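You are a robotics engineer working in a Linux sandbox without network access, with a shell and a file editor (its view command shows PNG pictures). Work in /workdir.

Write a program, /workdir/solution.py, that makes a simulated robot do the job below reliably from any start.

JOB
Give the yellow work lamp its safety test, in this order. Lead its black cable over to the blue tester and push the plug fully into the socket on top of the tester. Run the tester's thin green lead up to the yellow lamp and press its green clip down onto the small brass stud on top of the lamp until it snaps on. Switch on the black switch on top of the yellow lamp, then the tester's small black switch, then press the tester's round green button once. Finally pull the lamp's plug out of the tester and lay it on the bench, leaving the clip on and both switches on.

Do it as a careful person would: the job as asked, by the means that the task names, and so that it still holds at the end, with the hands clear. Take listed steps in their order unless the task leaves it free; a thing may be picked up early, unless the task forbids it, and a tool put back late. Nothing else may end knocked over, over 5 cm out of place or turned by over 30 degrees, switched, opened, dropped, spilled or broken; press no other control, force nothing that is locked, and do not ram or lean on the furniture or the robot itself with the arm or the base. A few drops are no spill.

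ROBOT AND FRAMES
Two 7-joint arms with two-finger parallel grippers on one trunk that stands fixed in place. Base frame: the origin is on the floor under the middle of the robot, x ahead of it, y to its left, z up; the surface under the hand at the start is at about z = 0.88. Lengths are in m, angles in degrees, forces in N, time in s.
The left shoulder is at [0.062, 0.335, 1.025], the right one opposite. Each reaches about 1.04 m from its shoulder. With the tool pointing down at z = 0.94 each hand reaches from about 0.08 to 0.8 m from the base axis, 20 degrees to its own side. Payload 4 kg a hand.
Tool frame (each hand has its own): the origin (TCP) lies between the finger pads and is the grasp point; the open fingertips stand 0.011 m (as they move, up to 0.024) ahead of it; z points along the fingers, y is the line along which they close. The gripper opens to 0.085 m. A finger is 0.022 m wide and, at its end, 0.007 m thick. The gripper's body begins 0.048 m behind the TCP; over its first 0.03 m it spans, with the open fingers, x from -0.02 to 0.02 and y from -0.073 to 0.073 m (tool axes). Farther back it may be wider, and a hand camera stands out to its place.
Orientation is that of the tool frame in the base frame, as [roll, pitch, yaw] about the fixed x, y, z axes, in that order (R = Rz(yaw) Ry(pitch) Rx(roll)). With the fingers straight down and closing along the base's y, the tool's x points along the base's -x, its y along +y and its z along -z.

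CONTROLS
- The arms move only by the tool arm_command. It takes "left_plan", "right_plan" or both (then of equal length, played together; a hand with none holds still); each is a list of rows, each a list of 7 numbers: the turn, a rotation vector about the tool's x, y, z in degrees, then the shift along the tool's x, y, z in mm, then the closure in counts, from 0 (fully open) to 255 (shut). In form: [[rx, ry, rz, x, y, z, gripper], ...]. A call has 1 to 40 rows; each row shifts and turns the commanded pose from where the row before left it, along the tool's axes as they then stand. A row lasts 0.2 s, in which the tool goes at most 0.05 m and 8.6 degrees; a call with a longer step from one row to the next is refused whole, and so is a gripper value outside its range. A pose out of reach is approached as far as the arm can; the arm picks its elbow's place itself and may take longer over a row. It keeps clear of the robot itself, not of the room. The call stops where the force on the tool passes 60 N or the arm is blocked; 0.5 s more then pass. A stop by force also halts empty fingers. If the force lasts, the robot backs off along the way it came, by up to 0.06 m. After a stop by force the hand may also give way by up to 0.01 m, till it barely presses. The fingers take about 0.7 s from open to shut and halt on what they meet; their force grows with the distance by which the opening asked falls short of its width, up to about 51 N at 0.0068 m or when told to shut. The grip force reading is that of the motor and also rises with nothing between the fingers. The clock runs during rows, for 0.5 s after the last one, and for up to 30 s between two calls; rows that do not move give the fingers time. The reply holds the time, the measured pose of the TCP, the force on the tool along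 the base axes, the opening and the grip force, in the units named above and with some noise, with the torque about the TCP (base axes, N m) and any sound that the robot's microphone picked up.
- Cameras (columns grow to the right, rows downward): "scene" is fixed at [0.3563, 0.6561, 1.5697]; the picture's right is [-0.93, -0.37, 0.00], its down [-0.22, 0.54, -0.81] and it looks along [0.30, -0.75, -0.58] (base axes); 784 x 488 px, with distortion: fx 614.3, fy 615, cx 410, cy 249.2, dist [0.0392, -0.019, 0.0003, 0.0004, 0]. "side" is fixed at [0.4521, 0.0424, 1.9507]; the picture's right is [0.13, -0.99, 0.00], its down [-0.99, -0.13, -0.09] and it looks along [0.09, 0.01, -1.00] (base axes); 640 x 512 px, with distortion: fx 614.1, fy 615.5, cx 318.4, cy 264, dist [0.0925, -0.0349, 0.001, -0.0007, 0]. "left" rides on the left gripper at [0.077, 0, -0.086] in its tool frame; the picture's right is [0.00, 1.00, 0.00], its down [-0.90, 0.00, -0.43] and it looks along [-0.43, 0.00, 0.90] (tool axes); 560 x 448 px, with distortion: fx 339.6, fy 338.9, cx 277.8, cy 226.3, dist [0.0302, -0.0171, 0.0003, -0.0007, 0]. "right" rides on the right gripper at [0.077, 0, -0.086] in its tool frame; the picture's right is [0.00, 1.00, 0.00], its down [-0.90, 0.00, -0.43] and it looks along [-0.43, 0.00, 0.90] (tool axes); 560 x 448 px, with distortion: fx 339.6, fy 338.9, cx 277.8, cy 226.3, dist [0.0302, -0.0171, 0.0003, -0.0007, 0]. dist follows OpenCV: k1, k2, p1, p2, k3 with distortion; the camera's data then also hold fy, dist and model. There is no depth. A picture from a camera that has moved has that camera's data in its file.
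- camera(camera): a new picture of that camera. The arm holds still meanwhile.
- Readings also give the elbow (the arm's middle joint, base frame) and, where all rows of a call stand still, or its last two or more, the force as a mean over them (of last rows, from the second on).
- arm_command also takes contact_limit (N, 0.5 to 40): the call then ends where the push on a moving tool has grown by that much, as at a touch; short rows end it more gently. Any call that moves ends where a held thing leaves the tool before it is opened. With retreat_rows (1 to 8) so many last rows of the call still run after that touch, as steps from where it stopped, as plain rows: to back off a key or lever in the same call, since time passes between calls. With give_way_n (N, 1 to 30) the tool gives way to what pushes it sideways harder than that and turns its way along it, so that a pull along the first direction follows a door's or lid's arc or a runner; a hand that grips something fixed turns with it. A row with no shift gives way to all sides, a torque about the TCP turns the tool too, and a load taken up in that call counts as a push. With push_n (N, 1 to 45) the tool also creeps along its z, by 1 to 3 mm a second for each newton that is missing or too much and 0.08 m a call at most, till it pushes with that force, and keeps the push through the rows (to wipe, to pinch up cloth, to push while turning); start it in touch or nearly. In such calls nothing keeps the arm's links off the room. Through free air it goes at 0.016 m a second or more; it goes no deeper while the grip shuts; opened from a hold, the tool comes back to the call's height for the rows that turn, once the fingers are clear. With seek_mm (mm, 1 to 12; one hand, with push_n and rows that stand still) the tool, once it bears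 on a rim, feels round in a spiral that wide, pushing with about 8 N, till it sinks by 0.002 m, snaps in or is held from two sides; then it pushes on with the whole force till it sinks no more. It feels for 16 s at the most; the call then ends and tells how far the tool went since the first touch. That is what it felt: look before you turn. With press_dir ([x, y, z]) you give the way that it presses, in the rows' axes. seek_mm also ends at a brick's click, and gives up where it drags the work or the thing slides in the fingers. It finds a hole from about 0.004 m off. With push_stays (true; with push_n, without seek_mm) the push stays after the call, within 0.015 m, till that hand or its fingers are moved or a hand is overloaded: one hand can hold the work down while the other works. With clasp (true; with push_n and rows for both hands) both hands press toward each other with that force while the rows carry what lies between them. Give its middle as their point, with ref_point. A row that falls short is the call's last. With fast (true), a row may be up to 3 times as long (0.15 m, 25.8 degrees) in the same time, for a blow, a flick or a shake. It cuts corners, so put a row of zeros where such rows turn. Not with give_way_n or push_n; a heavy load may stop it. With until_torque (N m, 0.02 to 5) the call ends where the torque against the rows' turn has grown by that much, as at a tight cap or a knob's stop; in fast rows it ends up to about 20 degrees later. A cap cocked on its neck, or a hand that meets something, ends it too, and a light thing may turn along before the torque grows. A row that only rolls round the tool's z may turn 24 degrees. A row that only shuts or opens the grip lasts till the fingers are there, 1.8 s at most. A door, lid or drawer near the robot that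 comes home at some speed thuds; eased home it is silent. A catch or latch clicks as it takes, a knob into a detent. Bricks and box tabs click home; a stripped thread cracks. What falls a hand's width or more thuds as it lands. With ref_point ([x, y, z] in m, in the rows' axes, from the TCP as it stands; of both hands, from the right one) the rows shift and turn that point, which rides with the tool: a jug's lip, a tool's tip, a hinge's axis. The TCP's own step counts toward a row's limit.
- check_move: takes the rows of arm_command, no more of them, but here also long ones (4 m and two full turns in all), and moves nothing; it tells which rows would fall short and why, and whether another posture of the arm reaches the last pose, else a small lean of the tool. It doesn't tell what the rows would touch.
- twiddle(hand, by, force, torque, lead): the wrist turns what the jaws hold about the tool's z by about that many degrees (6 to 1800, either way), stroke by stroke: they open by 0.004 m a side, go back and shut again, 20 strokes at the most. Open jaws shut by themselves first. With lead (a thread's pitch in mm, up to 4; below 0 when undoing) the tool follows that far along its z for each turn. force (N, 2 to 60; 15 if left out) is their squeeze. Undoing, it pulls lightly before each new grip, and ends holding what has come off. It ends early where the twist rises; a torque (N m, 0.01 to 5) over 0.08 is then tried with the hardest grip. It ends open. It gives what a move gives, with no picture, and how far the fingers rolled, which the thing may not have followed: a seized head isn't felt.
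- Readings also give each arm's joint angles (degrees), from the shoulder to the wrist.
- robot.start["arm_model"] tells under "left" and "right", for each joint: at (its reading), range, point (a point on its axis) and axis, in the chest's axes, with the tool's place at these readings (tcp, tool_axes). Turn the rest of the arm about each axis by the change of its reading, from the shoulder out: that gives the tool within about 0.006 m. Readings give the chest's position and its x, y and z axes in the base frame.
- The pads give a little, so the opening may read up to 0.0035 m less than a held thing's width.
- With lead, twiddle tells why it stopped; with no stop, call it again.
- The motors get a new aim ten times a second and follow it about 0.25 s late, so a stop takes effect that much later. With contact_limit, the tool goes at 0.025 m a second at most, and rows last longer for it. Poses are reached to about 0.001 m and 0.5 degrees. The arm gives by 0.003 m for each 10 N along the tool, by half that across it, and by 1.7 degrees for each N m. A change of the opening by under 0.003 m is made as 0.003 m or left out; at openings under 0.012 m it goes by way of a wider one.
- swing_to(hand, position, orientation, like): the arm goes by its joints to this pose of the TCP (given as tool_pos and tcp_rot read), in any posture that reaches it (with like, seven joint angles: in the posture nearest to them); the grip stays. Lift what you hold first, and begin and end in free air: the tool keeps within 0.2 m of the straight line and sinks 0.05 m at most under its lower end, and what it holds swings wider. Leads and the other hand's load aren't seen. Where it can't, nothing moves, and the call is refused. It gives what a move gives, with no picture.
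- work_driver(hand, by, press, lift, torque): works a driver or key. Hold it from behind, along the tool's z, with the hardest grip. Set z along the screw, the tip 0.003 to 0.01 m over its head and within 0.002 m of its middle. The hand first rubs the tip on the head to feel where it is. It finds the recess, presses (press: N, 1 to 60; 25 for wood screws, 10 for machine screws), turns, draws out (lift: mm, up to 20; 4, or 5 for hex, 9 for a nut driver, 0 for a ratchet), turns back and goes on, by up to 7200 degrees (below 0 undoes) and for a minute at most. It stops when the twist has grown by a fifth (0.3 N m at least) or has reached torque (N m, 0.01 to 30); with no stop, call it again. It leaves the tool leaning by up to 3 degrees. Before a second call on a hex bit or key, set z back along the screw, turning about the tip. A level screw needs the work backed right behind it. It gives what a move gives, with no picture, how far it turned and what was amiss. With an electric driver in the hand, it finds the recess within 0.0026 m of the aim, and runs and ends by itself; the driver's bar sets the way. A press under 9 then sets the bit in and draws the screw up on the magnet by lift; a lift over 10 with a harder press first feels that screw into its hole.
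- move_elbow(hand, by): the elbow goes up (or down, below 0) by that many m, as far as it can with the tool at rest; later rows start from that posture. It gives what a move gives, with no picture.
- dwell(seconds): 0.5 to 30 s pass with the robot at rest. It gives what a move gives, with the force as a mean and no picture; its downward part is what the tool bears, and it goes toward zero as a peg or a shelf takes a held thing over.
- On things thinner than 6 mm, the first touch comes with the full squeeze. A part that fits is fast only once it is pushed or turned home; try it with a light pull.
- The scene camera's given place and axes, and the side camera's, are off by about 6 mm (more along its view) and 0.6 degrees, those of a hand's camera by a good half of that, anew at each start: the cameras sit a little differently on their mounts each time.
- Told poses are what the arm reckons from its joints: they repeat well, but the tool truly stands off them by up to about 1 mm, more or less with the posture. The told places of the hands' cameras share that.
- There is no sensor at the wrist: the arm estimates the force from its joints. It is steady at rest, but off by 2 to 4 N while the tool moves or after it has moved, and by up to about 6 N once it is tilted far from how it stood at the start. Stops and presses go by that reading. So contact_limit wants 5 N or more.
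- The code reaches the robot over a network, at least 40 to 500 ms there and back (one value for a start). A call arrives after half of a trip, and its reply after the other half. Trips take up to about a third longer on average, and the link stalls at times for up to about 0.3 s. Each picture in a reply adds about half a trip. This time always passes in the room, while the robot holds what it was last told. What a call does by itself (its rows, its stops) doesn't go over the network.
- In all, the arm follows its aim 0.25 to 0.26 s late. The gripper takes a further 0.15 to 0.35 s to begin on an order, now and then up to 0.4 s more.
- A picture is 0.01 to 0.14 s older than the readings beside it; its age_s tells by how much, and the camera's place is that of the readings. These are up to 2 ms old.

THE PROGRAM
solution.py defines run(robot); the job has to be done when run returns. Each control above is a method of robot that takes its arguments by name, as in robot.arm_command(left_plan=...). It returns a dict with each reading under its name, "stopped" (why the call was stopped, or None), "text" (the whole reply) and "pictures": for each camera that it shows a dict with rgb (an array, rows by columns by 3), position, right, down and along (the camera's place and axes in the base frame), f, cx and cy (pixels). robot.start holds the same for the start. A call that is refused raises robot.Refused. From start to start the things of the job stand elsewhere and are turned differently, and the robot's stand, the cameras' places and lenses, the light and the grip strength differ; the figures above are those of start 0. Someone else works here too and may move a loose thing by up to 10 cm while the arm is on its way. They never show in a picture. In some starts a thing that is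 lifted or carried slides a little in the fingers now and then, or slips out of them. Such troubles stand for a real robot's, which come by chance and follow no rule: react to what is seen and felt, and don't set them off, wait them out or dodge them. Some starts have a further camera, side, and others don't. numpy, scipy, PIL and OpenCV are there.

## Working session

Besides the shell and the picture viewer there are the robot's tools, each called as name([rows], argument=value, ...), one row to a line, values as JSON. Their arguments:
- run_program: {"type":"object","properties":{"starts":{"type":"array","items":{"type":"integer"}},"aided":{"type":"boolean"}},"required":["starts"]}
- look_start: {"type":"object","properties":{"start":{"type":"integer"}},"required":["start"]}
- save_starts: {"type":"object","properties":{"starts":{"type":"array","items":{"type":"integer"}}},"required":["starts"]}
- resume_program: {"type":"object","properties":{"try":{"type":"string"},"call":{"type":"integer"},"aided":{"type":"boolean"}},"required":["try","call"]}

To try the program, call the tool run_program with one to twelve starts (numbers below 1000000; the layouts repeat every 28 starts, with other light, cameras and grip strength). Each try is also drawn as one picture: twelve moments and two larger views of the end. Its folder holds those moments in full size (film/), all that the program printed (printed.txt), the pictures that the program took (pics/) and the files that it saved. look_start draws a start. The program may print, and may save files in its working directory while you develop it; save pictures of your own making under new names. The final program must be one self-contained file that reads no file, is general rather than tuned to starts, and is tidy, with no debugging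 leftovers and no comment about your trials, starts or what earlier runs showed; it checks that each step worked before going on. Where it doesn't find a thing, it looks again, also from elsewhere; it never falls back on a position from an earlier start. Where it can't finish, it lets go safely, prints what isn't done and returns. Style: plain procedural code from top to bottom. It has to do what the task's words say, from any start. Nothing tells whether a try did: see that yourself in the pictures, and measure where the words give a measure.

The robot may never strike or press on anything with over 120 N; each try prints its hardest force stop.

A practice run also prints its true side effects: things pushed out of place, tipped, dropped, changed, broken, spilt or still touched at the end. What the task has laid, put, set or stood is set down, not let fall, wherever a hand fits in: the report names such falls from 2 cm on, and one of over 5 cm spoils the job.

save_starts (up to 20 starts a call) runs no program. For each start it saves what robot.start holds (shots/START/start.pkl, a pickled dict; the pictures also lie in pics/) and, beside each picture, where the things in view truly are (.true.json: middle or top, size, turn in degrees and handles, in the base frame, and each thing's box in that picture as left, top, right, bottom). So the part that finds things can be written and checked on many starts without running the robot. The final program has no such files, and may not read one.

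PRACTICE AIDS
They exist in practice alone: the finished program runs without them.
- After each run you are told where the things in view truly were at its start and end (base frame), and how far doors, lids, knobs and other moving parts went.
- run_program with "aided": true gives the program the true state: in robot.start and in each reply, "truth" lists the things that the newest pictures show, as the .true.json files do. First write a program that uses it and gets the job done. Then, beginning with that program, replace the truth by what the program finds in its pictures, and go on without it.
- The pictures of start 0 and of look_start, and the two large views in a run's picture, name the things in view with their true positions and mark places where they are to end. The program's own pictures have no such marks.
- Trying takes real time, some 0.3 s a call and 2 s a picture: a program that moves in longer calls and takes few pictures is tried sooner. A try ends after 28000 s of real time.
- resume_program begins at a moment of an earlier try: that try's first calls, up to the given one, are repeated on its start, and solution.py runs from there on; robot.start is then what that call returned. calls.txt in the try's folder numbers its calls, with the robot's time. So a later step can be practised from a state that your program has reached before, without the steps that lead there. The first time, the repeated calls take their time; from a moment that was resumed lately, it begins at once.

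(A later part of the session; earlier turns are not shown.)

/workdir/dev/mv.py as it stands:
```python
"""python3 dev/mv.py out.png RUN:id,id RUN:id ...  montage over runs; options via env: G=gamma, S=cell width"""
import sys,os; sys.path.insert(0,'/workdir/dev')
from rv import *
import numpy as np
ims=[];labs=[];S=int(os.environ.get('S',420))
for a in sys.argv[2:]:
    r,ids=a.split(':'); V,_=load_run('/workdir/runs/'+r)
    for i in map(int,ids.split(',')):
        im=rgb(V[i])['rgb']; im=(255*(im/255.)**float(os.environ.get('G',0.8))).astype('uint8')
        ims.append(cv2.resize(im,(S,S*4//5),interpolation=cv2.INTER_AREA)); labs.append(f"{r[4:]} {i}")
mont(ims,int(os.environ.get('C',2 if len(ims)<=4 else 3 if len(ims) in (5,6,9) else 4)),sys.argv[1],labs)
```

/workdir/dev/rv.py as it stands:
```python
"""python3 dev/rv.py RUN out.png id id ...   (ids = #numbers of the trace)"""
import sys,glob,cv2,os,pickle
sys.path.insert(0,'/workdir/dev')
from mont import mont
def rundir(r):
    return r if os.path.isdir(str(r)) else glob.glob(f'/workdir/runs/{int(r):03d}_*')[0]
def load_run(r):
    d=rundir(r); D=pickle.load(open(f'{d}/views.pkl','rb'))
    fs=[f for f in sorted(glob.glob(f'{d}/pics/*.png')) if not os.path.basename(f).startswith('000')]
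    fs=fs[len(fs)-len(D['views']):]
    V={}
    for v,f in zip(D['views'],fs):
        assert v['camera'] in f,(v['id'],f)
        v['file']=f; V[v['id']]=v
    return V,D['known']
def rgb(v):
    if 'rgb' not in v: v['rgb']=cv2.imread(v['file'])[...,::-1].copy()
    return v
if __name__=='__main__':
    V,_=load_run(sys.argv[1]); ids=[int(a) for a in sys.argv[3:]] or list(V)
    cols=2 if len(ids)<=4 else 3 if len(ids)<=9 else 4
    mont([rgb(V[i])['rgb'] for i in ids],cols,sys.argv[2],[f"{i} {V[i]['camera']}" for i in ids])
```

```bash
cd /workdir; cat dev/parts/00_head.py dev/parts/70_carry.py
```

```text
"""Safety test of the yellow work lamp, for a robot with two arms.

All lengths are in metres, angles in degrees and forces in newtons. Poses are 4 x 4 matrices in the base frame.
"""
import itertools
import math

import cv2
import numpy as np
from scipy.optimize import least_squares
from scipy.spatial.distance import cdist
from scipy.spatial.transform import Rotation

HANDS = ("left", "right")
UP = np.array([0.0, 0.0, 1.0])
BENCH_Z = 0.88
OPEN = 0.085
WRIST_TO_TCP = 0.3095
CAMERA_PLACE = np.array([0.077, 0.0, -0.086])
CAMERA_SIGHT = np.array([-0.34, 0.0, 0.94])

# The tester's frame lies on the bench under its socket; the tester is bolted to the bench.
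BENCH_TOP = ((-0.25, -0.45, -0.1), (0.335, 0.7, 0.4))
FIXTURES = {
    "tester": ((-0.082, -0.062, 0.0), (0.082, 0.202, 0.061)),
    "plate": ((-0.1, -0.08, 0.0), (0.1, 0.222, 0.008)),
    "socket": ((-0.043, -0.043, 0.0), (0.043, 0.043, 0.097)),
    "tester switch": ((-0.05, 0.15, 0.0), (-0.01, 0.17, 0.082)),
    "button": ((-0.043, 0.092, 0.0), (-0.017, 0.118, 0.07)),
    "wall": ((0.335, -2.0, 0.0), (0.6, 1.0, 1.0)),
    "shelf": ((0.104, -2.0, 0.537), (0.6, 0.72, 0.8)),
    "free outlet": ((0.295, 0.247, 0.112), (0.4, 0.343, 0.208)),
    "tester's outlet": ((0.265, -0.025, 0.09), (0.4, 0.075, 0.208)),
    "lamp's outlet": ((0.265, 0.515, 0.09), (0.4, 0.615, 0.208)),
    "heat gun": ((-0.125, -0.48, 0.0), (0.2, -0.345, 0.37)),
    "heat gun's lead": ((0.15, -0.42, 0.0), (0.4, -0.165, 0.26)),
}

# A lamp's frame lies on the bench under its middle; x points to the stud, y to its back.
LAMP_PARTS = {
    "head": ((-0.061, -0.026, 0.0), (0.061, 0.026, 0.17)),
    "yoke": ((-0.08, -0.016, 0.0), (0.08, 0.016, 0.135)),
    "foot": ((-0.07, -0.052, 0.0), (0.07, 0.052, 0.014)),
    "switch": ((-0.008, -0.016, 0.17), (0.008, 0.016, 0.193)),
}

# What each switch sits on.
CASES = {"lamp": "lamp head", "tester": "tester"}

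# The plug's frame lies in the middle of its body; the pins point along -z and the cable leaves along -y.
PLUG_HALF = np.array([0.0177, 0.0197, 0.0134])
PIN_TIPS = np.array([[-0.0095, 0, -0.031], [0.0095, 0, -0.031]])

# Places in the frames of the tester and of the lamp.
SOCKET = np.array([0.0, 0.0, 0.097])
PLUG_HOME = np.array([0.0, 0.0, 0.109])
BUTTON = np.array([-0.03, 0.105, 0.068])
DISPLAY = np.array([0.04, 0.125, 0.062])
TESTER_PIVOT = np.array([-0.03, 0.16, 0.061])
LEAD_START = np.array([-0.05, 0.21, 0.03])
LAMP_PIVOT = np.array([0.0, 0.0, 0.171])
STUD = np.array([0.04, 0.0, 0.172])
CLIP_HOME = np.array([0.04, 0.0, 0.191])

# Poses of the left hand for a look over the whole bench (position, heading, tilt); the right hand mirrors them.
SURVEY = (((0.45, 0.23, 1.19), 80, 15), ((0.45, 0.2, 1.21), 0, 10),
          ((0.5, 0.19, 1.25), -30, 35), ((0.45, 0.25, 1.27), -10, 52))

known = {}


# ---------------------------------------------------------------- picking up and carrying

# The openings that the jaws read on the plug's sides, ends and neck, across and along the clip, and on its lead.
SIDES, ENDS, NECK, BARREL, LENGTH, LEAD = 0.0363, 0.0402, 0.0102, 0.0222, 0.0345, 0.003

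# Grips that are only good for moving a thing to a better place on the bench.
MAKESHIFT = (NECK, LENGTH, LEAD)

# How much wider than a thing the jaws open.
SPARE = 0.022

# Balls that cover a thing, in its own frame.
BULK = {"plug": np.array([[0, 0, -0.004, 0.028]]), "clip": np.array([[0, 0, -0.004, 0.013], [0, 0, 0.006, 0.013]])}


def grip_pose(middle, around, lean, depth, width):
    """A tool pose from above a thing, closing along its y turned by around; the fingertips pass middle by depth."""
    rotation = turn(UP, around) @ turn((0, 1, 0), -lean) @ np.diag([1.0, -1.0, -1.0])
    return backed(frame(rotation, middle), tip_reach(width) - depth)


def depth_for(lean, room=0.0112):
    """How far leaning fingertips may pass a thing's middle and still keep off what is this far under it."""
    return (room - 0.011 * abs(math.sin(math.radians(lean)))) / math.cos(math.radians(lean))


def last_pose(name):
    """How a thing lies, or how it lay before it was picked up."""
    return known[name] if name in known else known["taken from"]


def grips_on_lying_clip():
    """Grips that close level, across the clip and along it; beside the black cable they are shallow, to miss it."""
    clip, across, along = last_pose("clip"), [], []
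    beside_cable = (np.linalg.norm(known["cable"] - clip[:3, 3], axis=1) < 0.025).any()
    upward, rooms = bearing(clip[2, :3]), (0.0035,) if beside_cable else (0.0085, 0.0065)
    lying = frame(turn(UP, upward) @ turn((0, 1, 0), 90))
    for side, room, slant in itertools.product((-1, 1), rooms, range(-30, 51, 10)):
        around, depth, shallow = upward + 90 + 90 * side, depth_for(slant, room), (0.0085 - room) / 0.002
        middle = (0, 0, min(0.006, 0.008 - slant / 1e4))
        across.append((grip_pose(middle, around, side * (90 - slant), depth, BARREL), shallow + (side < 0)))
        along.append((lying @ grip_pose((0, 0, 0), 90 * side, slant, depth, LENGTH), 6 + shallow + (slant / 30) ** 2))
    return {BARREL: across, LENGTH: along}


def grips_on_lead():
    """Grips on the clip's lead where it comes down to what the clip rests on."""
    clip, grips = last_pose("clip"), []
    away, start = bearing(-clip[:3, 1]), placed(clip, (0, 0, -0.0103))
    start[2] = clip[2, 3] - resting_height(clip)
    for reach, back, lean in itertools.product((0.04, 0.055), (0, 180), range(-30, 31, 10)):
        pose = grip_pose(start + reach * level(away), away + back, lean, depth_for(lean, -0.0005), LEAD)
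        grips.append((inverse(clip) @ pose, 200 * reach + (lean / 20) ** 2))
    return grips


def resting_height(clip):
    """How high the middle of the clip is over what it stands or lies on."""
    return 0.017 if clip[2, 2] > 0.5 else 0.011


def grips_for(name):
    """For each width that a thing may be held by: tool poses in its own frame, each with a cost."""
    leans = range(-70, 71, 10)
    if name == "clip" and last_pose(name)[2, 2] < 0.5:
        return {**grips_on_lying_clip(), LEAD: grips_on_lead()}
    if name == "clip":
        return {BARREL: [(grip_pose((0, 0, 0.006), around, lean, depth_for(lean), BARREL), ((lean - 15) / 50) ** 2)
                         for around in range(0, 360, 20) for lean in leans], LEAD: grips_on_lead()}
    grips = {SIDES: [(grip_pose((0, along, 0), around, lean, depth_for(lean), SIDES),
                      ((lean - 15) / 50) ** 2 + 150 * abs(along))
                     for along in (0, -0.011, 0.009) for around in (90, 270) for lean in leans],
             ENDS: [(grip_pose((0, 0, 0), around, side * lean, -0.0075, ENDS), 4 + (lean / 60) ** 2)
                    for around in (0, 180) for side in (-1, 1) for lean in range(40, 141, 10)]}
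    if not plug_in_socket():
        necks = [frame(turn((0, 1, 0), roll), (0, -0.035, 0.001)) for roll in range(0, 360, 15)]
        grips[NECK] = [(neck @ grip_pose((0, 0, 0), around, side * lean, 0.006, NECK), 6 + (lean / 40) ** 2)
                       for neck in necks for around, side in ((90, 1), (270, -1)) for lean in (0, 20, 40)]
    return grips


def load_of(name, hold):
    return np.c_[placed(hold, BULK[name][:, :3]), BULK[name][:, 3]]


def cost_of_working(hand, name, poses, width):
    """A cost for gripping or letting go at these tool poses; off the bench, that goes with a hard push or pull."""
    at_work, drawn_back = (awkwardness(hand, tools, width, None, (name, "other arm"))
                           for tools in (shifted(poses, 0.002 * UP), backed(poses, 0.055)))
    return 0.7 * at_work + 0.5 * drawn_back + effort(hand, poses) * (poses[:, 2, 3] > BENCH_Z + 0.1)


def cost_of_placing(hand, name, goals, grips, width):
    """A cost for each of the goals, which are poses of the thing with their own costs, and each of the grips."""
    places = np.array([goal @ grips for goal, _ in goals])
    costs = cost_of_working(hand, name, places.reshape(-1, 4, 4), width + SPARE / 2).reshape(len(goals), -1)
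    return costs + [[cost] for _, cost in goals]


def turned_from(start, goals):
    """The goals, dearer by the turn from start, which twists the thing's cable."""
    return [(goal, cost + (turn_between(goal, start) / 120) ** 2) for goal, cost in goals]


def cable_in_jaws(pose, width):
    """A cost for the cable that the fingers would meet on their way to this pose, and more if it runs across them."""
    x, y, z = placed(inverse(pose), known["cable"]).T
    near = (np.abs(x) < 0.025) & (np.abs(y) < width / 2 + 0.009) & (z > -0.1) & (z < 0.026)
    if near.sum() < 5:
        return 0.0
    course = np.linalg.eigh(np.cov(x[near], y[near]))[1][:, -1]
    return math.sqrt(np.clip((0.016 - np.abs(x[near])) / 0.008, 0, 1).sum()) * (0.3 + course[0] ** 2)


def cost_of_picking(hand, name, poses, width):
    """A cost for gripping a thing at these tool poses; the socket takes a pull that needs the wrist near the body."""
    costs = cost_of_working(hand, name, poses, width + SPARE)
    for index in np.flatnonzero(np.isfinite(costs)):
        costs[index] += cable_in_jaws(poses[index], width + SPARE)
    for tried_hand, tried in known["tried"]:
        alike = (distance_between(poses, tried) < 0.02) * np.clip(1.5 - turn_between(poses, tried) / 22, 0, 2)
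        costs += alike * (2.5 if tried_hand == hand else 0.5)
    if name == "plug" and plug_in_socket():
        wrists = backed(poses, WRIST_TO_TCP)[:, :2, 3]
        costs += ((np.linalg.norm(wrists - shoulder(hand)[:2], axis=1) - 0.44) / 0.04) ** 2
    return costs


def plan_carry(name, goals):
    """Ways to take a thing to one of the goals or else to a better place on the bench, the best first.

    Each is a hand, the tool's pose in the thing's frame and the width held.
    """
    plans, on_bench = [], [(goal, cost + (20 if name == "plug" else 35)) for goal, cost in bench_goals(name, goals)]
    for hand, (width, choices) in itertools.product(HANDS, grips_for(name).items()):
        grips = np.array([grip for grip, _ in choices])
        costs = cost_of_picking(hand, name, known[name] @ grips, width) + [cost for _, cost in choices]
        usable, onward = np.argsort(costs)[:np.isfinite(costs).sum()], np.full(len(grips), np.inf)
        for ends, some in (([] if width in MAKESHIFT else goals, usable[:150]), (on_bench, usable[:16])):
            if ends and len(some):
                placing = cost_of_placing(hand, name, turned_from(known[name], ends), grips[some], width)
                onward[some] = np.minimum(onward[some], placing.min(axis=0))
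        plans += [(cost, hand, grip, width) for cost, grip in zip(costs + onward, grips) if np.isfinite(cost)]
    return [plan[1:] for plan in sorted(plans, key=lambda plan: plan[0])]


def best_goal(hand, name, goals):
    """The goal that suits the way in which the hand holds the thing, or None."""
    grip = inverse(known["hold"])
    costs = cost_of_placing(hand, name, turned_from(held_pose(hand), goals), grip[None], known["grip width"])
    return goals[np.argmin(costs)][0] if np.isfinite(costs.min()) else None


def cost_of_going_on(name, poses, goals):
    """For each of these poses on the bench, a cost for the best way to take the thing from there to a goal."""
    best = np.full(len(poses), 80.0)
    for hand, (width, choices) in itertools.product(HANDS, grips_for(name).items()):
        if width not in MAKESHIFT:
            grips = np.array([grip for grip, _ in choices])
            costs = cost_of_placing(hand, name, goals, grips, width).min(axis=0) + [cost for _, cost in choices]
            for index in np.argsort(costs)[:min(14, np.isfinite(costs).sum())]:
                best = np.minimum(best, costs[index] + cost_of_working(hand, name, poses @ grips[index], width + SPARE))
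    return best


def bench_goals(name, onward):
    """Poses on free parts of the bench round the tester, each with a cost that includes the way to any onward goals.

    The plug stands on its pins or lies on its side, best between tester and wall. The clip stands or lies as it did,
    on the robot's side, where its lead does not cross the black cable.
    """
    if name == "plug":
        stances = [(turn((0, 1, 0), roll), PLUG_HALF[0], 0 if onward else 8) for roll in (-90, 90)]
        stances.append((np.eye(3), 0.031, 0))
        spots = [(x, y, 8 * math.hypot(x - 0.16, y - 0.15) + 25 * max(0, -x))
                 for x in (-0.16, -0.05, 0.04, 0.15, 0.2) for y in (0.11, 0.17, 0.23, 0.29)]
    else:
        stances = [(last_pose(name)[:3, :3], resting_height(last_pose(name)), 0)]
        spots = [(x, y, 15 * math.hypot(x + 0.13, y - 0.3))
                 for x in (-0.17, -0.13, -0.08) for y in (0.1, 0.18, 0.27, 0.32, 0.38)]
    poses, costs = [], []
    for (x, y, spot_cost), (stance, height, cost) in itertools.product(spots, stances):
        spot = placed(known["tester"], (x, y, height))
        room = room_at(spot, obstacles(("bench", name)))
        cost += spot_cost + 20 * max(0, 0.08 - room)
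        for yaw in range(0, 360, 45) if room > 0.045 else ():
            poses.append(frame(turn(UP, yaw) @ stance, spot))
            costs.append(cost + (name == "plug") * (wrapped(yaw - 135) / 120) ** 2)
    if onward and poses:
        costs = costs + 0.4 * cost_of_going_on(name, np.array(poses), onward)
    return list(zip(poses, costs))


def holds(hand):
    """Whether the jaws are shut on the thing last gripped."""
    return known["holder"] == hand and opening(hand) > 0.6 * known["grip width"]


def let_go(hand, width):
    """Opens the fingers and draws them back."""
    known["holder"] = None
    set_fingers(hand, width)
    forget_strain(hand)
    move(hand, backed(aim(hand), 0.02), shifted(backed(aim(hand), 0.045), 0.015 * UP), pace=0.015)


def spread_cable(hand, name, pose, width):
    """Opens shut fingers just short of the thing, which pushes strands of cable out of their way to this pose."""
    tips = np.array([(x, y, tip_reach(0)) for x in np.linspace(-0.011, 0.011, 7) for y in (-0.007, 0.007)])
    stops = [backed(pose, back) for back in np.arange(0.055, 0.0, -0.001)]
    free = list(itertools.takewhile(lambda stop: room_at(placed(stop, tips), boxes_of(name)).min() > 0.001, stops))
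    if free:
        move(hand, free[-1], pace=0.005, contact_limit=6)
    set_fingers(hand, width + SPARE)


def close_on(hand, name, grip, width):
    """From just above the thing, places it once more and grips it; tells whether it is held well enough.

    With the cable caught too, the grip is not firm; that will do to move a plug out of a place where grips failed.
    """
    view, in_socket = take_picture(hand), name == "plug" and plug_in_socket()
    if not (in_socket and socket_is_filled([view])):
        pose, share = fit([view], SHAPES[name], known[name], (0.002, 0.002, 0.001, 1, 1, 2), (14, 8, 5, 3, 2))
        if share < 0.3:
            return False
        sunk = BENCH_Z + resting_height(pose) - pose[2, 3] if name == "clip" else 0.0
        known[name] = shifted(pose, max(sunk, 0.0) * UP)
    pose, way = known[name] @ grip, [backed(known[name] @ grip, 0.035)]
    if opening(hand) < width:
        spread_cable(hand, name, pose, width)
        way = []
    if not move(hand, *way, pose, pace=0.005, contact_limit=12) or off_aim(hand):
        let_go(hand, width + SPARE)
        return False
    set_fingers(hand, 0)
    excess = opening(hand) - width
    may_be_loose = width == NECK or name == "plug" and not in_socket and known["tried"]
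    if not (abs(excess) < 0.0017 or may_be_loose and -0.004 < excess < 0.012):
        let_go(hand, width + SPARE)
        return False
    firm = abs(excess) < 0.0017 and width not in MAKESHIFT
    known.update({"holder": hand, "hold": inverse(grip), "held": name, "firm": firm, "grip width": opening(hand)})
    known["taken from"] = known.pop(name)
    return True


def take_hold(name, goals):
    """Grips the plug or the clip, fit for one of the goals or else for the bench; gives the hand, or None."""
    in_socket = name == "plug" and plug_in_socket()
    for hand, grip, width in plan_carry(name, goals)[:4]:
        pose = known[name] @ grip
        comes_shut = width not in (NECK, LEAD) and (in_socket or cable_in_jaws(pose, width + SPARE) > 0)
        want_fingers(hand, 0 if comes_shut else width + SPARE)
        if distance_between(aim(other_hand(hand)), pose) < 0.35:
            park(other_hand(hand))
        arrived = travel(hand, backed(pose, 0.055))
        if arrived and in_socket:
            swing_elbow_in(hand)
        if arrived and close_on(hand, name, grip, width):
            return hand
        known["tried"].append((hand, pose))
        if arrived:
            break
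    return None


def lift(hand):
    """Lifts what was just gripped back the way the fingers came; tells whether it came along."""
    out = shifted(backed(aim(hand), 0.03), 0.004 * UP)
    return move(hand, out, shifted(out, 0.02 * UP), pace=0.012) and holds(hand)


def check_hold(hand, name, views):
    """Measures how the thing sits in the fingers, from views of this very moment; tells whether it has stayed put.

    It can only slide along the pads.
    """
    colour, parts, floor = SHAPES[name]
    shape, tool = (colour, [placed(known["hold"], part) for part in parts], floor), measured(hand)
    pose, share = fit(views, shape, tool, (0.001, 0.0003, 0.001, 0.3, 1.5, 0.3), (10, 6, 3, 2))
    slid, slid_share = fit(views, shape, tool, (0.004, 0.0005, 0.004, 0.5, 4, 0.5), (30, 20, 12, 6, 3, 2))
    has_slid = slid_share > share + 0.15
    if max(share, slid_share) > 0.3:
        known["hold"] = inverse(tool) @ (slid if has_slid else pose) @ known["hold"]
    return share > 0.3 and not has_slid


def check_hold_from_aside(hand, name):
    """Measures how the thing sits in the fingers with the help of the other hand's camera."""
    closing = measured(hand)[:3, 1]
    side = look_at(other_hand(hand), held_pose(hand)[:3, 3], 0.24, lambda ways: 4 * (1 - np.abs(ways @ closing)))
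    check_hold(hand, name, [view for view in (take_picture(hand), side) if view])


def held_pose(hand):
    return measured(hand) @ known["hold"]


def carry(hand, name, goal):
    """Takes the held thing to a pose, keeping it low; tells whether it is there and still held."""
    def height(route):
        return 3 * max(0, route[:, 2, 3].max() - max(route[-1, 2, 3], aim(hand)[2, 3]))

    tool, load = goal @ inverse(known["hold"]), load_of(name, known["hold"])
    return travel(hand, tool, load, pace=0.025, extra_cost=height) and holds(hand)


def carry_over(hand, name, goals):
    """Takes the held thing just over the best of the goals that there is a way to; gives that goal, or None."""
    for _ in range(4):
        goal = best_goal(hand, name, goals) if goals and holds(hand) else None
        if goal is None or carry(hand, name, shifted(goal, 0.02 * UP)):
            return goal
        goals = [(pose, cost) for pose, cost in goals
                 if distance_between(pose, goal) > 0.01 or turn_between(pose, goal) > 50]
    return None


def lead_round_lamp(hand, goal):
    """Where the lamp is in the way, takes the plug low past it, by the side that does not wind the cable round it."""
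    lamp, here = known["lamp"], held_pose(hand)
    back, start, end = (bearing(way) for way in (lamp[:3, 1], (here - lamp)[:3, 3], (goal - lamp)[:3, 3]))
    wound, short = wrapped(start - back), wrapped(end - start)
    if abs(short) < 110:
        return
    for sweep in sorted((short, short - math.copysign(360, short)), key=lambda way: abs(wound + way) + abs(way)):
        halfway = np.array([frame(pose[:3, :3], lamp[:3, 3] + reach * level(start + sweep / 2) + rise * UP)
                            for pose in between(here, goal, (0, 0.25, 0.5, 0.75, 1))
                            for reach in (0.11, 0.14, 0.17) for rise in (0.09, 0.13)])
        tools = halfway @ inverse(known["hold"])
        costs = awkwardness(hand, tools, opening(hand), load_of("plug", known["hold"]))
        costs += 5 * halfway[:, 2, 3] + turn_between(halfway, here) / 200
        if np.isfinite(costs.min()) and carry(hand, "plug", halfway[np.argmin(costs)]) or not holds(hand):
            return


def lay_down(hand, name, onward=()):
    """Sets the held thing down on the bench, handy for any onward goals, or failing that right below, and lets go."""
    if holds(hand):
        carry_over(hand, name, bench_goals(name, onward))
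    if holds(hand):
        move(hand, shifted(aim(hand), (BENCH_Z + 0.005 - held_pose(hand)[2, 3]) * UP), pace=0.003, contact_limit=6)
    if holds(hand):
        known[name] = held_pose(hand)
    let_go(hand, known["grip width"] + SPARE)
    travel(hand, shifted(backed(aim(hand), 0.03), 0.03 * UP), pace=0.02)


def put_away(hand, name, goals):
    """After a try that failed: lays down what is still held, handy for the next try, and looks over the bench anew."""
    lay_down(hand, name, goals)
    survey()
```

```bash
cd /workdir; cat dev/parts/80_steps.py dev/parts/99_run.py
```

```text
# ---------------------------------------------------------------- the steps of the test

def push_plug_home(hand):
    """Pushes the held plug down into the socket, feeling for the holes if its pins stand on the face."""
    listen()
    move(hand, shifted(aim(hand), -(above_home(held_pose(hand)) + 0.002) * UP), pace=0.002, contact_limit=8)
    if above_home(held_pose(hand)) > 0.0135:
        press(hand, 15, seek_mm=6)
    press(hand, 25)
    if above_home(held_pose(hand)) > 0.0135 and not heard("snap"):
        return False
    press_till_snap(hand, (45,))
    known["plug"] = held_pose(hand)
    let_go(hand, known["grip width"] + 0.016)
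    return True


def bring_in_low(hand, goal):
    """Brings the plug low over the socket from the lamp's side, so that the socket wipes the cable from under it."""
    side, load = known["tester"][:3, 1], load_of("plug", known["hold"])
    for aside, above in ((0.11, 0.012), (0.09, 0.025), (0.06, 0.035)):
        beside = shifted(goal, aside * side + above * UP)
        if awkwardness(hand, (beside @ inverse(known["hold"]))[None], opening(hand), load)[0] < 20:
            break
    if carry(hand, "plug", beside):
        check_hold(hand, "plug", [take_picture(hand)])
        way = [shifted(goal, away * side + 0.026 * UP) @ inverse(known["hold"]) for away in (0.7 * aside, 0)]
        clear = np.isfinite(trace(hand, [way], opening(hand), load_of("plug", known["hold"]))[0])
        if clear and move(hand, *way, pace=0.01, contact_limit=15):
            return holds(hand)
    return holds(hand) and carry(hand, "plug", shifted(goal, 0.042 * UP))


def insert_plug(hand):
    """Takes the held plug to the socket, lines it up with the help of the other hand's camera and pushes it in."""
    goal = best_goal(hand, "plug", socket_goals()) if known["firm"] else None
    if lift(hand):
        lead_round_lamp(hand, socket_goals()[0][0])
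    if goal is None or not holds(hand) or not bring_in_low(hand, goal):
        return False
    for aside in (0.0, 0.0, 0.004, -0.004):
        check_hold_from_aside(hand, "plug")
        above = shifted(goal, 0.024 * UP + aside * np.cross(measured(hand)[:3, 1], UP))
        settle_at(hand, above @ inverse(known["hold"]))
        if not holds(hand):
            return False
        if push_plug_home(hand):
            return True
        move(hand, shifted(aim(hand), 0.03 * UP), pace=0.01)
    return False


def look_at_plug():
    """Checks on the plug in the socket with both hands' cameras, from where they are, or else looks for it."""
    views = [take_picture(hand) for hand in HANDS]
    if heard("snap") and socket_is_filled(views):
        return True
    pose, share = fit(views, SHAPES["plug"], known["plug"], (0.003, 0.003, 0.006, 4, 4, 4), (16, 10, 6, 3, 2))
    if share < 0.3:
        return socket_is_filled(views) or find_loose("plug")
    known["plug"] = pose
    return True


def hover_over(top, leave_out):
    """Brings shut fingertips over a point; gives the hand and the pose in which they touch it."""
    poses = np.array([backed(tool_pose(top, heading, tilt), tip_reach(0))
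                      for heading in range(-90, 91, 15) for tilt in (0, 10, 20)])
    choices = []
    for hand in HANDS:
        costs = awkwardness(hand, poses, 0.0, None, leave_out + ("other arm",))
        costs += distance_between(poses, aim(hand)) + turn_between(poses, aim(hand)) / 200
        costs += angle_between(poses[:, :3, 2], -UP) / 20 + (angle_between(poses[:, :3, 0], (1, 0, 0)) / 90) ** 2
        choices += [(cost, hand, pose) for cost, pose in zip(costs, poses) if np.isfinite(cost)]
    for _, hand, pose in sorted(choices, key=lambda choice: choice[0])[:4]:
        park(other_hand(hand))
        want_fingers(hand, 0)
        if travel(hand, shifted(pose, 0.05 * UP)):
            return hand, pose
    return None, None


def press_on_plug():
    """Presses a plug that stands in the socket down with the fingertips."""
    hand, touch = hover_over(placed(known["plug"], PLUG_HALF * UP), ("plug", "socket"))
    if hand:
        move(hand, shifted(touch, 0.01 * UP), pace=0.015)
        move(hand, shifted(touch, -0.02 * UP), pace=0.003, contact_limit=10)
        press_till_snap(hand, (25, 45))
        move(hand, shifted(aim(hand), 0.07 * UP), pace=0.02)


def stand_plug_in_socket():
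    for _ in range(8):
        if not find_loose("plug"):
            return False
        if plug_in_socket():
            return True
        hand = take_hold("plug", socket_goals())
        if hand and not insert_plug(hand):
            put_away(hand, "plug", socket_goals())
        elif hand and look_at_plug() and plug_in_socket():
            return True
    return False


def plug_in():
    """The plug is home once it snaps in. Where hard presses bring no snap, it is taken out for a new try."""
    for tries_left in (2, 1, 0):
        if not stand_plug_in_socket():
            return False
        for _ in range(2):
            if plug_in_socket() and not heard("snap"):
                press_on_plug()
                look_at_plug()
        if plug_in_socket() and (heard("snap") or not tries_left and above_home(known["plug"]) < 0.001):
            known["plug"] = seated(known["plug"])
            return True
        if plug_in_socket() and tries_left:
            unplug(socket_goals())
    return False


def stud_goals():
    """The clip's poses on the stud; its lead had better leave toward the tester and clear of the switch."""
    home = placed(known["lamp"], CLIP_HOME)
    to_tester, to_switch = bearing(placed(known["tester"], LEAD_START) - home), bearing(-known["lamp"][:3, 0])
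    leads = np.arange(0, 360, 20)
    costs = (wrapped(leads - to_tester) / 100) ** 2 + 2 * (np.abs(wrapped(leads - to_switch)) < 50)
    return [(frame(turn(UP, lead + 90), home), cost) for lead, cost in zip(leads, costs)]


def snap_clip(hand):
    """Takes the held clip to the stud and presses till it snaps."""
    for again in (False, True):
        suits = holds(hand) and known["firm"] and best_goal(hand, "clip", stud_goals()) is not None
        view = suits and check_lamp(hand, load_of("clip", known["hold"]))
        goal = carry_over(hand, "clip", stud_goals()) if view else None
        if goal is None:
            return False
        if again or known["taken from"][2, 2] < 0.5 or not check_hold(hand, "clip", [take_picture(hand)]):
            check_hold_from_aside(hand, "clip")
        settle_at(hand, shifted(goal, 0.008 * UP) @ inverse(known["hold"]))
        listen()
        move(hand, shifted(aim(hand), -0.02 * UP), pace=0.002, contact_limit=6)
        touches = holds(hand) and abs(held_pose(hand)[2, 3] - goal[2, 3]) < 0.011
        if touches and not press_till_snap(hand, (18, 30)):
            press(hand, 20, seek_mm=4)
            press_till_snap(hand, (45,))
        if heard("snap"):
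            known["clip"] = goal
            let_go(hand, BARREL + 0.016)
            return True
        move(hand, shifted(aim(hand), 0.03 * UP), pace=0.01)
        park(other_hand(hand))
    return False


def clip_is_on(view):
    pose, share = fit([view], SHAPES["clip"], known["clip"], (0.002, 0.002, 0.002, 2, 2, 20), (12, 8, 5, 3, 2))
    return share > 0.3 and distance_between(pose, known["clip"]) < 0.008


def clip_on():
    hand = nearer_hand(known["lamp"][:3, 3])
    park(other_hand(hand))
    check_lamp(hand)
    for _ in range(8):
        if not find_loose("clip"):
            return False
        if heard("snap") and np.linalg.norm(known["clip"][:3, 3] - placed(known["lamp"], CLIP_HOME)) < 0.006:
            known["clip is on"] = True
            return True
        hand = take_hold("clip", stud_goals())
        if hand is None:
            continue
        gripped_at = aim(hand)
        if not (lift(hand) and snap_clip(hand)):
            known["tried"].append((hand, gripped_at))
            put_away(hand, "clip", stud_goals())
        elif clip_is_on(take_picture(hand)):
            known["clip is on"] = True
            return True
    return False


def pivot_of(name):
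    """The frame at a switch's pivot: the lever turns about x, and toward y for on."""
    if name == "lamp":
        return known["lamp"] @ frame(position=LAMP_PIVOT)
    return known["tester"] @ frame(turn(UP, -90), TESTER_PIVOT)


def switch_strokes(name):
    """Ways to grip a lever and turn it over that keep off the case under it, as tool poses, and a cost for each."""
    corners = [(x, y, tip_reach(0.02), 0.0015) for x in (-0.011, 0.011) for y in (-0.019, 0.019)]
    balls, case = np.vstack([corners, hand_balls(0.022)]), boxes_of(CASES[name])
    strokes, costs = [], []
    ways = itertools.product(range(0, 360, 15), range(-90, 91, 6), (-15, -5), (0, -0.005, 0.005))
    for around, lean, end, aside in ways:
        leans = pivot_of(name) @ np.array([frame(turn((1, 0, 0), angle)) for angle in np.linspace(30, end, 4)])
        grip = grip_pose((0, 0, 0), around, lean, 0.007, 0.01) @ frame(position=(aside, 0, 0))
        cost = abs(math.sin(math.radians(2 * around))) / 2 + (end + 15) / 5 + 200 * abs(aside)
        for height in np.arange(0.012, 0.0211, 0.001):
            stroke = leans @ shifted(grip, height * UP)
            stroke = np.array([backed(stroke[0], 0.035), *stroke, backed(stroke[-1], 0.02)])
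            centres = balls[:, :3] @ stroke[:, :3, :3].transpose(0, 2, 1) + stroke[:, None, :3, 3]
            if (room_at(centres, case) > balls[:, 3]).all():
                strokes.append(stroke)
                costs.append(cost + 100 * height)
                break
    return inverse(pivot_of(name)) @ np.array(strokes), np.array(costs)


def turn_lever(hand, name, stroke):
    """Grips the lever and turns it about its pivot, which neither pushes nor tips what it sits on."""
    want_fingers(hand, 0.022)
    if not travel(hand, pivot_of(name) @ stroke[0]):
        return False
    if name == "lamp":
        pose, share = fit([take_picture(hand)], SHAPES["lamp"], known["lamp"], (0.002, 0.002, 0.0002, 0.1, 0.1, 1))
        if share < 0.3:
            return False
        place_lamp(pose, [])
    poses = pivot_of(name) @ stroke
    if not np.isfinite(trace(hand, [poses[1:]], 0.022, None, (f"{name} switch", CASES[name]))[0]):
        return False
    listen()
    if move(hand, poses[1], pace=0.005, contact_limit=8):
        set_fingers(hand, 0)
        if 0.005 < opening(hand) < 0.02:
            move(hand, *poses[2:5], pace=0.015)
        set_fingers(hand, 0.022)
    forget_strain(hand)
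    move(hand, backed(aim(hand), 0.02), pace=0.015)
    return switch_is_on(take_picture(hand), pivot_of(name)) or heard("click")


def switch_on(name):
    strokes, stroke_costs = switch_strokes(name)
    tried = {hand: np.zeros(len(strokes)) for hand in HANDS}
    for attempt in range(5):
        if attempt and name == "lamp":
            view = check_lamp(nearer_hand(known["lamp"][:3, 3]))
            if view and switch_is_on(view, pivot_of(name)):
                return True
        poses = pivot_of(name) @ strokes
        costs = {}
        for hand in HANDS:
            cost = awkwardness(hand, poses.reshape(-1, 4, 4), 0.022, None, (f"{name} switch", CASES[name], "other arm"))
            costs[hand] = cost.reshape(len(poses), -1).mean(axis=1) + stroke_costs + tried[hand]
            costs[hand] += distance_between(poses[:, 0], aim(hand)) + turn_between(poses[:, 0], aim(hand)) / 200
        hand = min(HANDS, key=lambda hand: costs[hand].min())
        best = np.argmin(costs[hand])
        if not np.isfinite(costs[hand][best]):
            return False
        park(other_hand(hand))
        if turn_lever(hand, name, strokes[best]):
            return True
        tried[hand] += 2 * (turn_between(strokes[:, 1], strokes[best, 1]) < 25)
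    return False


def display(hand):
    """What the tester's display shows, as a unit vector of grey values."""
    view, steps = take_picture(hand), np.linspace(-1, 1, 60)
    points = placed(known["tester"], DISPLAY + grid(0.016 * steps, 0.045 * steps, 0.0))
    grey = sample(cv2.GaussianBlur(view["rgb"][..., 1], (0, 0), 1.5), project(view, points)).ravel()
    return unit(grey - grey.mean())


def run_test():
    """Presses the button once and waits till the display changes again, at the test's end."""
    hand, touch = hover_over(placed(known["tester"], BUTTON), ("button", "tester"))
    if hand is None:
        return False
    ready = display(hand)
    for limit in (12, 25, 40):
        listen()
        move(hand, shifted(touch, 0.01 * UP), pace=0.015)
        move(hand, shifted(touch, -0.02 * UP), pace=0.003, contact_limit=limit)
        move(hand, shifted(touch, 0.05 * UP), pace=0.02)
        running = display(hand)
        if heard("click") or running @ ready < 0.8:
            for _ in range(6):
                call("dwell", seconds=2)
                if display(hand) @ running < 0.8:
                    break
            return True
    return False


def pull_plug(hand):
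    """Pulls the gripped plug straight up; tells whether it came out and is still held."""
    start = aim(hand)
    if move(hand, shifted(start, 0.024 * UP), pace=0.003):
        move(hand, shifted(start, 0.055 * UP), pace=0.008)
    forget_strain(hand)
    return holds(hand) and above_home(held_pose(hand)) > 0.03


def plug_on_bench():
    return known["plug"][2, 3] < BENCH_Z + 0.037


def unplug(onward=()):
    """Takes the plug out of the socket and to the bench, handy for any onward goals, and sees that it stays there."""
    known["cable"] = np.zeros((0, 3))
    for _ in range(6):
        in_socket = plug_in_socket()
        hand = take_hold("plug", [])
        if hand and (pull_plug(hand) if in_socket else lift(hand)):
            check_hold(hand, "plug", [take_picture(hand)])
            lay_down(hand, "plug", onward)
        elif hand:
            known["tried"].append((hand, aim(hand)))
            known["plug"] = held_pose(hand) if holds(hand) else known["taken from"]
            let_go(hand, known["grip width"] + SPARE)
        if not find_loose("plug"):
            return False
        if plug_on_bench():
            return True
    return False


def get_ready():
    for hand in HANDS:
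        if measured(hand)[2, 3] < 1.2:
            move(hand, shifted(measured(hand), 0.07 * UP))
        swing_to_rest(hand)
    for shift in (0.0, 0.05, -0.05):
        survey(shift)
        if "lamp" in known and find_tester():
            for place in places_for("clip", known["survey"], 1):
                known["clip"] = frame(position=place)
            return True
    return False


def still_set():
    """Whether the clip and both switches have stayed on."""
    hand = nearer_hand(placed(known["tester"], TESTER_PIVOT))
    park(other_hand(hand))
    tester = look_at(hand, placed(known["tester"], TESTER_PIVOT), 0.24, from_above, unseen=("tester switch",))
    hand = nearer_hand(known["lamp"][:3, 3])
    park(other_hand(hand))
    lamp = check_lamp(hand)
    if not (tester and lamp):
        return False
    return clip_is_on(lamp) and switch_is_on(lamp, pivot_of("lamp")) and switch_is_on(tester, pivot_of("tester"))


def clear_away():
    """Lays down whatever is still held and takes both hands out of the way."""
    for hand in HANDS:
        if holds(hand):
            lay_down(hand, known["held"])
    for hand in HANDS:
        park(hand)


def run(robot):
    start = robot.start
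    known.clear()
    known.update({"robot": robot, "reading": start, "model": start["arm_model"],
                  "chest": np.array(start["chest position"]), "random": np.random.default_rng(0),
                  "fixed cameras": [camera for camera in start["pictures"] if camera not in HANDS],
                  "closure": dict.fromkeys(HANDS, 0), "holder": None, "mount error": {}, "gain": {},
                  "sounds": [], "tried": [], "clip is on": False})
    known["aim"] = {hand: measured(hand) for hand in HANDS}
    steps = [("find the tester and the lamp", get_ready),
             ("plug the lamp into the tester", plug_in),
             ("snap the clip onto the stud", clip_on),
             ("switch the lamp on", lambda: switch_on("lamp")),
             ("switch the tester on", lambda: switch_on("tester")),
             ("press the test button", run_test),
             ("unplug the lamp and lay the plug on the bench", unplug),
             ("see that the clip and both switches are still on", still_set)]
    try:
        while steps and steps[0][1]():
            print("Done:", steps.pop(0)[0])
    except (robot.Refused, ArithmeticError, LookupError, ValueError, cv2.error) as trouble:
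        print("Giving up:", repr(trouble))
    for words, _ in steps:
        print("Not done:", words)
    clear_away()
```

```bash
cd /workdir; ls runs/033_start80 runs/033_start80/pics | head -80; cat dev/sec.sh; grep -n "pic\|close_on\|set_fingers" runs/033_start80/trace.txt | head -120
```

```text
runs/033_start80:
calls.txt
film
film.png
pics
printed.txt
solution.py
trace.txt
views.pkl

runs/033_start80/pics:
145_left.json
145_left.png
148_left.json
148_left.png
151_left.json
151_left.png
155_left.json
155_left.png
159_right.json
159_right.png
167_left.json
167_left.png
170_left.json
170_left.png
172_left.json
172_left.png
174_left.json
174_left.png
181_left.json
181_left.png
184_left.json
184_left.png
188_left.json
188_left.png
191_left.json
191_left.png
199_left.json
199_left.png
202_left.json
202_left.png
204_left.json
204_left.png
210_right.json
210_right.png
223_scene.json
223_scene.png
224_side.json
224_side.png
226_left.json
226_left.png
227_right.json
227_right.png
229_left.json
229_left.png
230_right.json
230_right.png
232_left.json
232_left.png
233_right.json
233_right.png
235_left.json
235_left.png
236_right.json
236_right.png
239_left.json
239_left.png
243_left.json
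243_left.png
246_left.json
246_left.png
248_left.json
248_left.png
255_left.json
255_left.png
258_left.json
258_left.png
261_left.json
261_left.png
265_left.json
#!/bin/bash
# sec.sh RUN from-regex [lines] : part of a trace, without the routine lines
awk "/$2/{f=1} f" runs/$1/trace.txt | grep -v "${SKIP:-travel \|socket_is\|likely\|move_ \|swing\|map_cable\|cable_near\|ELBOW\|stud_ev}" | sed -e 's/, /,/g' -e 's/\.0\([],]\)/\1/g' -e 's/  */ /g' -e "s/stopped in row/STOP/" -e 's/ q \[[^]]*\]//' | cut -c1-${W:-170} | head -${3:-40}
4: 259.6    #2 pic left plug [0.6, -0.195, 0.979] y90.0 t0 lamp [0.664, 0.236, 0.967] y126.0 t0 clip [0.619, 0.181, 0.891] y-132.0 t94
13: 262.8    #4 pic left plug [0.6, -0.195, 0.979] y90.0 t0 lamp [0.664, 0.236, 0.967] y126.0 t0 clip [0.619, 0.181, 0.891] y-132.0 t94
18: 268.4    #7 pic left plug [0.6, -0.195, 0.979] y90.0 t0 lamp [0.664, 0.236, 0.967] y126.0 t0 clip [0.619, 0.181, 0.891] y-132.0 t94
28: 278.1      #10 pic left plug [0.6, -0.195, 0.979] y90.0 t0 lamp [0.664, 0.236, 0.967] y126.0 t0 clip [0.619, 0.181, 0.891] y-132.0 t94
39: 292.1    close_on right clip [[-10.6, -65.9, -9.8] [92.2, -1.0, 114.9]] 0.003
40: 292.1      #14 pic right plug [0.6, -0.195, 0.979] y90.0 t0 lamp [0.664, 0.236, 0.967] y126.0 t0 clip [0.619, 0.181, 0.891] y-132.0 t94
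46: 301.1    close_on -> False
53: 309.2    #21 pic left plug [0.6, -0.195, 0.979] y90.0 t0 lamp [0.664, 0.236, 0.967] y126.0 t0 clip [0.617, 0.18, 0.891] y118.0 t94
57: 312.9    #23 pic left plug [0.6, -0.195, 0.979] y90.0 t0 lamp [0.664, 0.236, 0.967] y126.0 t0 clip [0.617, 0.18, 0.891] y118.0 t94
66: 320.9      #25 pic left plug [0.6, -0.195, 0.979] y90.0 t0 lamp [0.664, 0.236, 0.967] y126.0 t0 clip [0.617, 0.18, 0.891] y118.0 t94
74: 327.7    close_on left clip [[-15.2, -59.4, -11.1] [-87.0, -0.5, -80.7]] 0.003
75: 327.7      #27 pic left plug [0.6, -0.195, 0.979] y90.0 t0 lamp [0.664, 0.236, 0.967] y126.0 t0 clip [0.617, 0.18, 0.891] y118.0 t94
81: 336.3    close_on -> False
86: 340.6    #33 pic left plug [0.6, -0.195, 0.979] y90.0 t0 lamp [0.664, 0.236, 0.967] y126.0 t0 clip [0.618, 0.18, 0.891] y106.0 t94
91: 347.0    #36 pic left plug [0.6, -0.195, 0.979] y90.0 t0 lamp [0.664, 0.236, 0.967] y126.0 t0 clip [0.618, 0.18, 0.891] y106.0 t94
101: 356.3      #39 pic left plug [0.6, -0.195, 0.979] y90.0 t0 lamp [0.664, 0.236, 0.967] y126.0 t0 clip [0.618, 0.18, 0.891] y106.0 t94
111: 366.3    close_on left clip [[-19.2, -58.2, -11.5] [86.4, 0.3, 95.3]] 0.003
112: 366.3      #42 pic left plug [0.6, -0.195, 0.979] y90.0 t0 lamp [0.664, 0.236, 0.967] y126.0 t0 clip [0.618, 0.18, 0.891] y106.0 t94
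119: 376.7    close_on -> False
124: 379.2    #49 pic left plug [0.6, -0.195, 0.979] y90.0 t0 lamp [0.664, 0.236, 0.967] y126.0 t0 clip [0.618, 0.18, 0.891] y107.0 t94
128: 383.7    #52 pic left plug [0.6, -0.195, 0.979] y90.0 t0 lamp [0.664, 0.236, 0.967] y126.0 t0 clip [0.618, 0.18, 0.891] y107.0 t94
137: 391.9      #54 pic left plug [0.6, -0.195, 0.979] y90.0 t0 lamp [0.664, 0.236, 0.967] y126.0 t0 clip [0.618, 0.18, 0.891] y107.0 t94
149: 405.9    close_on right clip [[-16.8, -49.3, -11.0] [87.7, 0.8, 108.3]] 0.003
150: 405.9      #59 pic right plug [0.6, -0.195, 0.979] y90.0 t0 lamp [0.664, 0.236, 0.967] y126.0 t0 clip [0.618, 0.18, 0.891] y107.0 t94
154: 411.4    close_on -> True
175: 435.5      #71 pic scene plug [0.6, -0.195, 0.979] y90.0 t0 lamp [0.664, 0.236, 0.967] y126.0 t0 clip [0.48, 0.132, 0.891] y146.0 t94
176: 435.5      #72 pic side plug [0.6, -0.195, 0.979] y90.0 t0 lamp [0.664, 0.236, 0.967] y126.0 t0
178: 439.5      #74 pic left plug [0.6, -0.195, 0.979] y90.0 t0 lamp [0.664, 0.236, 0.967] y126.0 t0 clip [0.48, 0.132, 0.891] y146.0 t94
179: 439.5      #75 pic right plug [0.6, -0.195, 0.979] y90.0 t0 lamp [0.664, 0.236, 0.967] y126.0 t0 clip [0.48, 0.132, 0.891] y146.0 t94
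181: 443.4      #77 pic left plug [0.6, -0.195, 0.979] y90.0 t0 lamp [0.664, 0.236, 0.967] y126.0 t0 clip [0.48, 0.132, 0.891] y146.0 t94
182: 443.4      #78 pic right plug [0.6, -0.195, 0.979] y90.0 t0 lamp [0.664, 0.236, 0.967] y126.0 t0 clip [0.48, 0.132, 0.891] y146.0 t94
184: 446.1      #80 pic left plug [0.6, -0.195, 0.979] y90.0 t0 lamp [0.664, 0.236, 0.967] y126.0 t0 clip [0.48, 0.132, 0.891] y146.0 t94
185: 446.1      #81 pic right plug [0.6, -0.195, 0.979] y90.0 t0 lamp [0.664, 0.236, 0.967] y126.0 t0 clip [0.48, 0.132, 0.891] y146.0 t94
187: 448.7      #83 pic left plug [0.6, -0.195, 0.979] y90.0 t0 lamp [0.664, 0.236, 0.967] y126.0 t0 clip [0.48, 0.132, 0.891] y146.0 t94
188: 448.7      #84 pic right plug [0.6, -0.195, 0.979] y90.0 t0 lamp [0.664, 0.236, 0.967] y126.0 t0 clip [0.48, 0.132, 0.891] y146.0 t94
202: 455.0    #87 pic left plug [0.6, -0.195, 0.979] y90.0 t0 lamp [0.664, 0.236, 0.967] y126.0 t0 clip [0.48, 0.132, 0.891] y146.0 t94
206: 460.6    #90 pic left plug [0.6, -0.195, 0.979] y90.0 t0 lamp [0.664, 0.236, 0.967] y126.0 t0 clip [0.48, 0.132, 0.891] y146.0 t94
216: 471.3      #93 pic left plug [0.6, -0.195, 0.979] y90.0 t0 lamp [0.664, 0.236, 0.967] y126.0 t0 clip [0.48, 0.132, 0.891] y146.0 t94
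224: 480.1    close_on left clip [[-21.4, -2.1, 22.0] [180.0, -50.0, 5.6]] 0.022
225: 480.1      #95 pic left plug [0.6, -0.195, 0.979] y90.0 t0 lamp [0.664, 0.236, 0.967] y126.0 t0 clip [0.48, 0.132, 0.891] y146.0 t94
231: 489.2    close_on -> False
236: 492.5    #101 pic left plug [0.6, -0.195, 0.979] y90.0 t0 lamp [0.664, 0.236, 0.967] y126.0 t0 clip [0.48, 0.132, 0.891] y155.0 t94
240: 497.0    #104 pic left plug [0.6, -0.195, 0.979] y90.0 t0 lamp [0.664, 0.236, 0.967] y126.0 t0 clip [0.48, 0.132, 0.891] y155.0 t94
250: 506.2      #107 pic left plug [0.6, -0.195, 0.979] y90.0 t0 lamp [0.664, 0.236, 0.967] y126.0 t0 clip [0.48, 0.132, 0.891] y155.0 t94
259: 515.8    close_on left clip [[-14.1, -5.1, 20.8] [180.0, 40.0, -160.0]] 0.022
260: 515.8      #110 pic left plug [0.6, -0.195, 0.979] y90.0 t0 lamp [0.664, 0.236, 0.967] y126.0 t0 clip [0.48, 0.132, 0.891] y155.0 t94
264: 520.9    close_on -> True
272: 526.3      #115 pic left plug [0.6, -0.195, 0.979] y90.0 t0 lamp [0.664, 0.236, 0.967] y126.0 t0 clip [0.634, 0.221, 1.14] y-174.0 t62
284: 538.9    #119 pic right plug [0.6, -0.195, 0.979] y90.0 t0 lamp [0.664, 0.236, 0.967] y126.0 t0 clip [0.639, 0.269, 1.089] y-62.0 t3
285: 538.9    #120 pic left plug [0.6, -0.195, 0.979] y90.0 t0 lamp [0.664, 0.236, 0.967] y126.0 t0 clip [0.639, 0.269, 1.09] y-62.0 t3
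299: 552.5  #129 pic left plug [0.6, -0.195, 0.979] y90.0 t0 lamp [0.663, 0.236, 0.967] y126.0 t0 clip [0.64, 0.269, 1.071] y-63.0 t0
303: 552.5  #130 pic scene plug [0.6, -0.195, 0.979] y90.0 t0 lamp [0.663, 0.236, 0.967] y126.0 t0 clip [0.64, 0.269, 1.071] y-63.0 t0
```

```bash
cd /workdir; python3 dev/mv.py /tmp/a.png 033_start80:10,14,27,42,54,59; sed -n 28,50p runs/033_start80/trace.txt | cut -c1-220
```

```text
 278.1      #10 pic left plug [0.6, -0.195, 0.979] y90.0 t0 lamp [0.664, 0.236, 0.967] y126.0 t0 clip [0.619, 0.181, 0.891] y-132.0 t94
 278.1      cable_near (v4,v7,v10) [0.619, 0.181, 0.891] -> arr(479, 3)
 278.1    map_cable -> None cpu 0.7
 278.1  find_loose -> True cpu 2.3
 278.1  take_hold clip (([[639.8, 268.3, 1071.0] [0.0, 0.0, 90.0]],1.195),([[639.8, 268.3, 1071.0] [0.0, 0.0, 110.0]],1.672),([[639.8, 268.3, 1071.0] [0.0, 0.0, 130.0]],2.229)..18)
 278.1    plan_carry clip (([[639.8, 268.3, 1071.0] [0.0, 0.0, 90.0]],1.195),([[639.8, 268.3, 1071.0] [0.0, 0.0, 110.0]],1.672),([[639.8, 268.3, 1071.0] [0.0, 0.0, 130.0]],2.229)..18) -> ((right,[[-10.6, -65.9, -9.8] [92
 284.8    #11 arm_c L 12  [419.5, 360.5, 1269.7] [179.7, -35.4, 0.4] q [-42, -17, -18, 88, -19, 75, 23] F [2.2, 1.2, -0.1] w 0.085 
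 284.8    travel left [[420.0, 360.0, 1270.0] [180.0, -35.0, 0.0]] -> True
 287.3    #12 swing L 0  [420.7, 359.7, 1270.2] [-179.9, -35.2, -0.1] q [-8, -16, 1, 89, -5, 73, 9] F [1.8, 1.8, 0.6] w 0.085 
 292.1    #13 arm_c R 16  [590.9, 101.9, 958.6] [179.9, -20.0, 77.9] q [27, 46, -13, 58, -4, 62, 44] F [-1.2, -1.3, 0.6] w 0.025 
 292.1    travel right [[591.2, 101.5, 958.8] [180.0, -20.0, 77.6]] -> True cpu 0.7
 292.1    close_on right clip [[-10.6, -65.9, -9.8] [92.2, -1.0, 114.9]] 0.003
 292.1      #14 pic right plug [0.6, -0.195, 0.979] y90.0 t0 lamp [0.664, 0.236, 0.967] y126.0 t0 clip [0.619, 0.181, 0.891] y-132.0 t94
 292.1      fit (v14) [[619.3, 181.0, 891.3] [-63.5, 84.5, -75.8]] (14,8,5..5) -> ([[621.1, 180.3, 890.5] [-68.3, 84.7, -80.5]],0.803)
 296.1      #15 arm_c R 14 {'contact_limit': 12} [596.7, 119.8, 907.2] [-179.5, -19.7, 77.7] q [28, 51, -13, 57, -4, 58, 44] F [-0.6, -2.7, 0.9] w 0.025 
 297.6      #16 arm_c R 1  [596.8, 119.7, 907.2] [-179.3, -20.2, 77.6] q [28, 51, -14, 58, -4, 58, 44] F [-0.9, -3.0, 0.3] w 0.0 
 299.1      #17 arm_c R 1  [596.8, 119.7, 907.2] [-179.3, -20.2, 77.6] q [28, 51, -14, 58, -4, 58, 44] F [-0.8, -3.0, 0.3] w 0.025 
 301.1      #18 arm_c R 6  [594.0, 104.0, 964.6] [-179.3, -20.2, 77.6] q [27, 47, -14, 55, -4, 64, 44] F [-0.3, -0.8, -1.4] w 0.025 
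 301.1    close_on -> False
 301.1  take_hold -> None cpu 3.6
 301.1  find_loose clip
 305.8    #19 arm_c R 16  [420.2, -360.8, 1270.2] [-179.8, -35.2, 0.0] q [1, -16, 7, 89, -2, 72, 6] F [-1.2, 0.5, -2.0] w 0.025 
 305.8    travel right [[420.0, -360.0, 1270.0] [180.0, -35.0, 0.0]] -> True cpu 0.6
```

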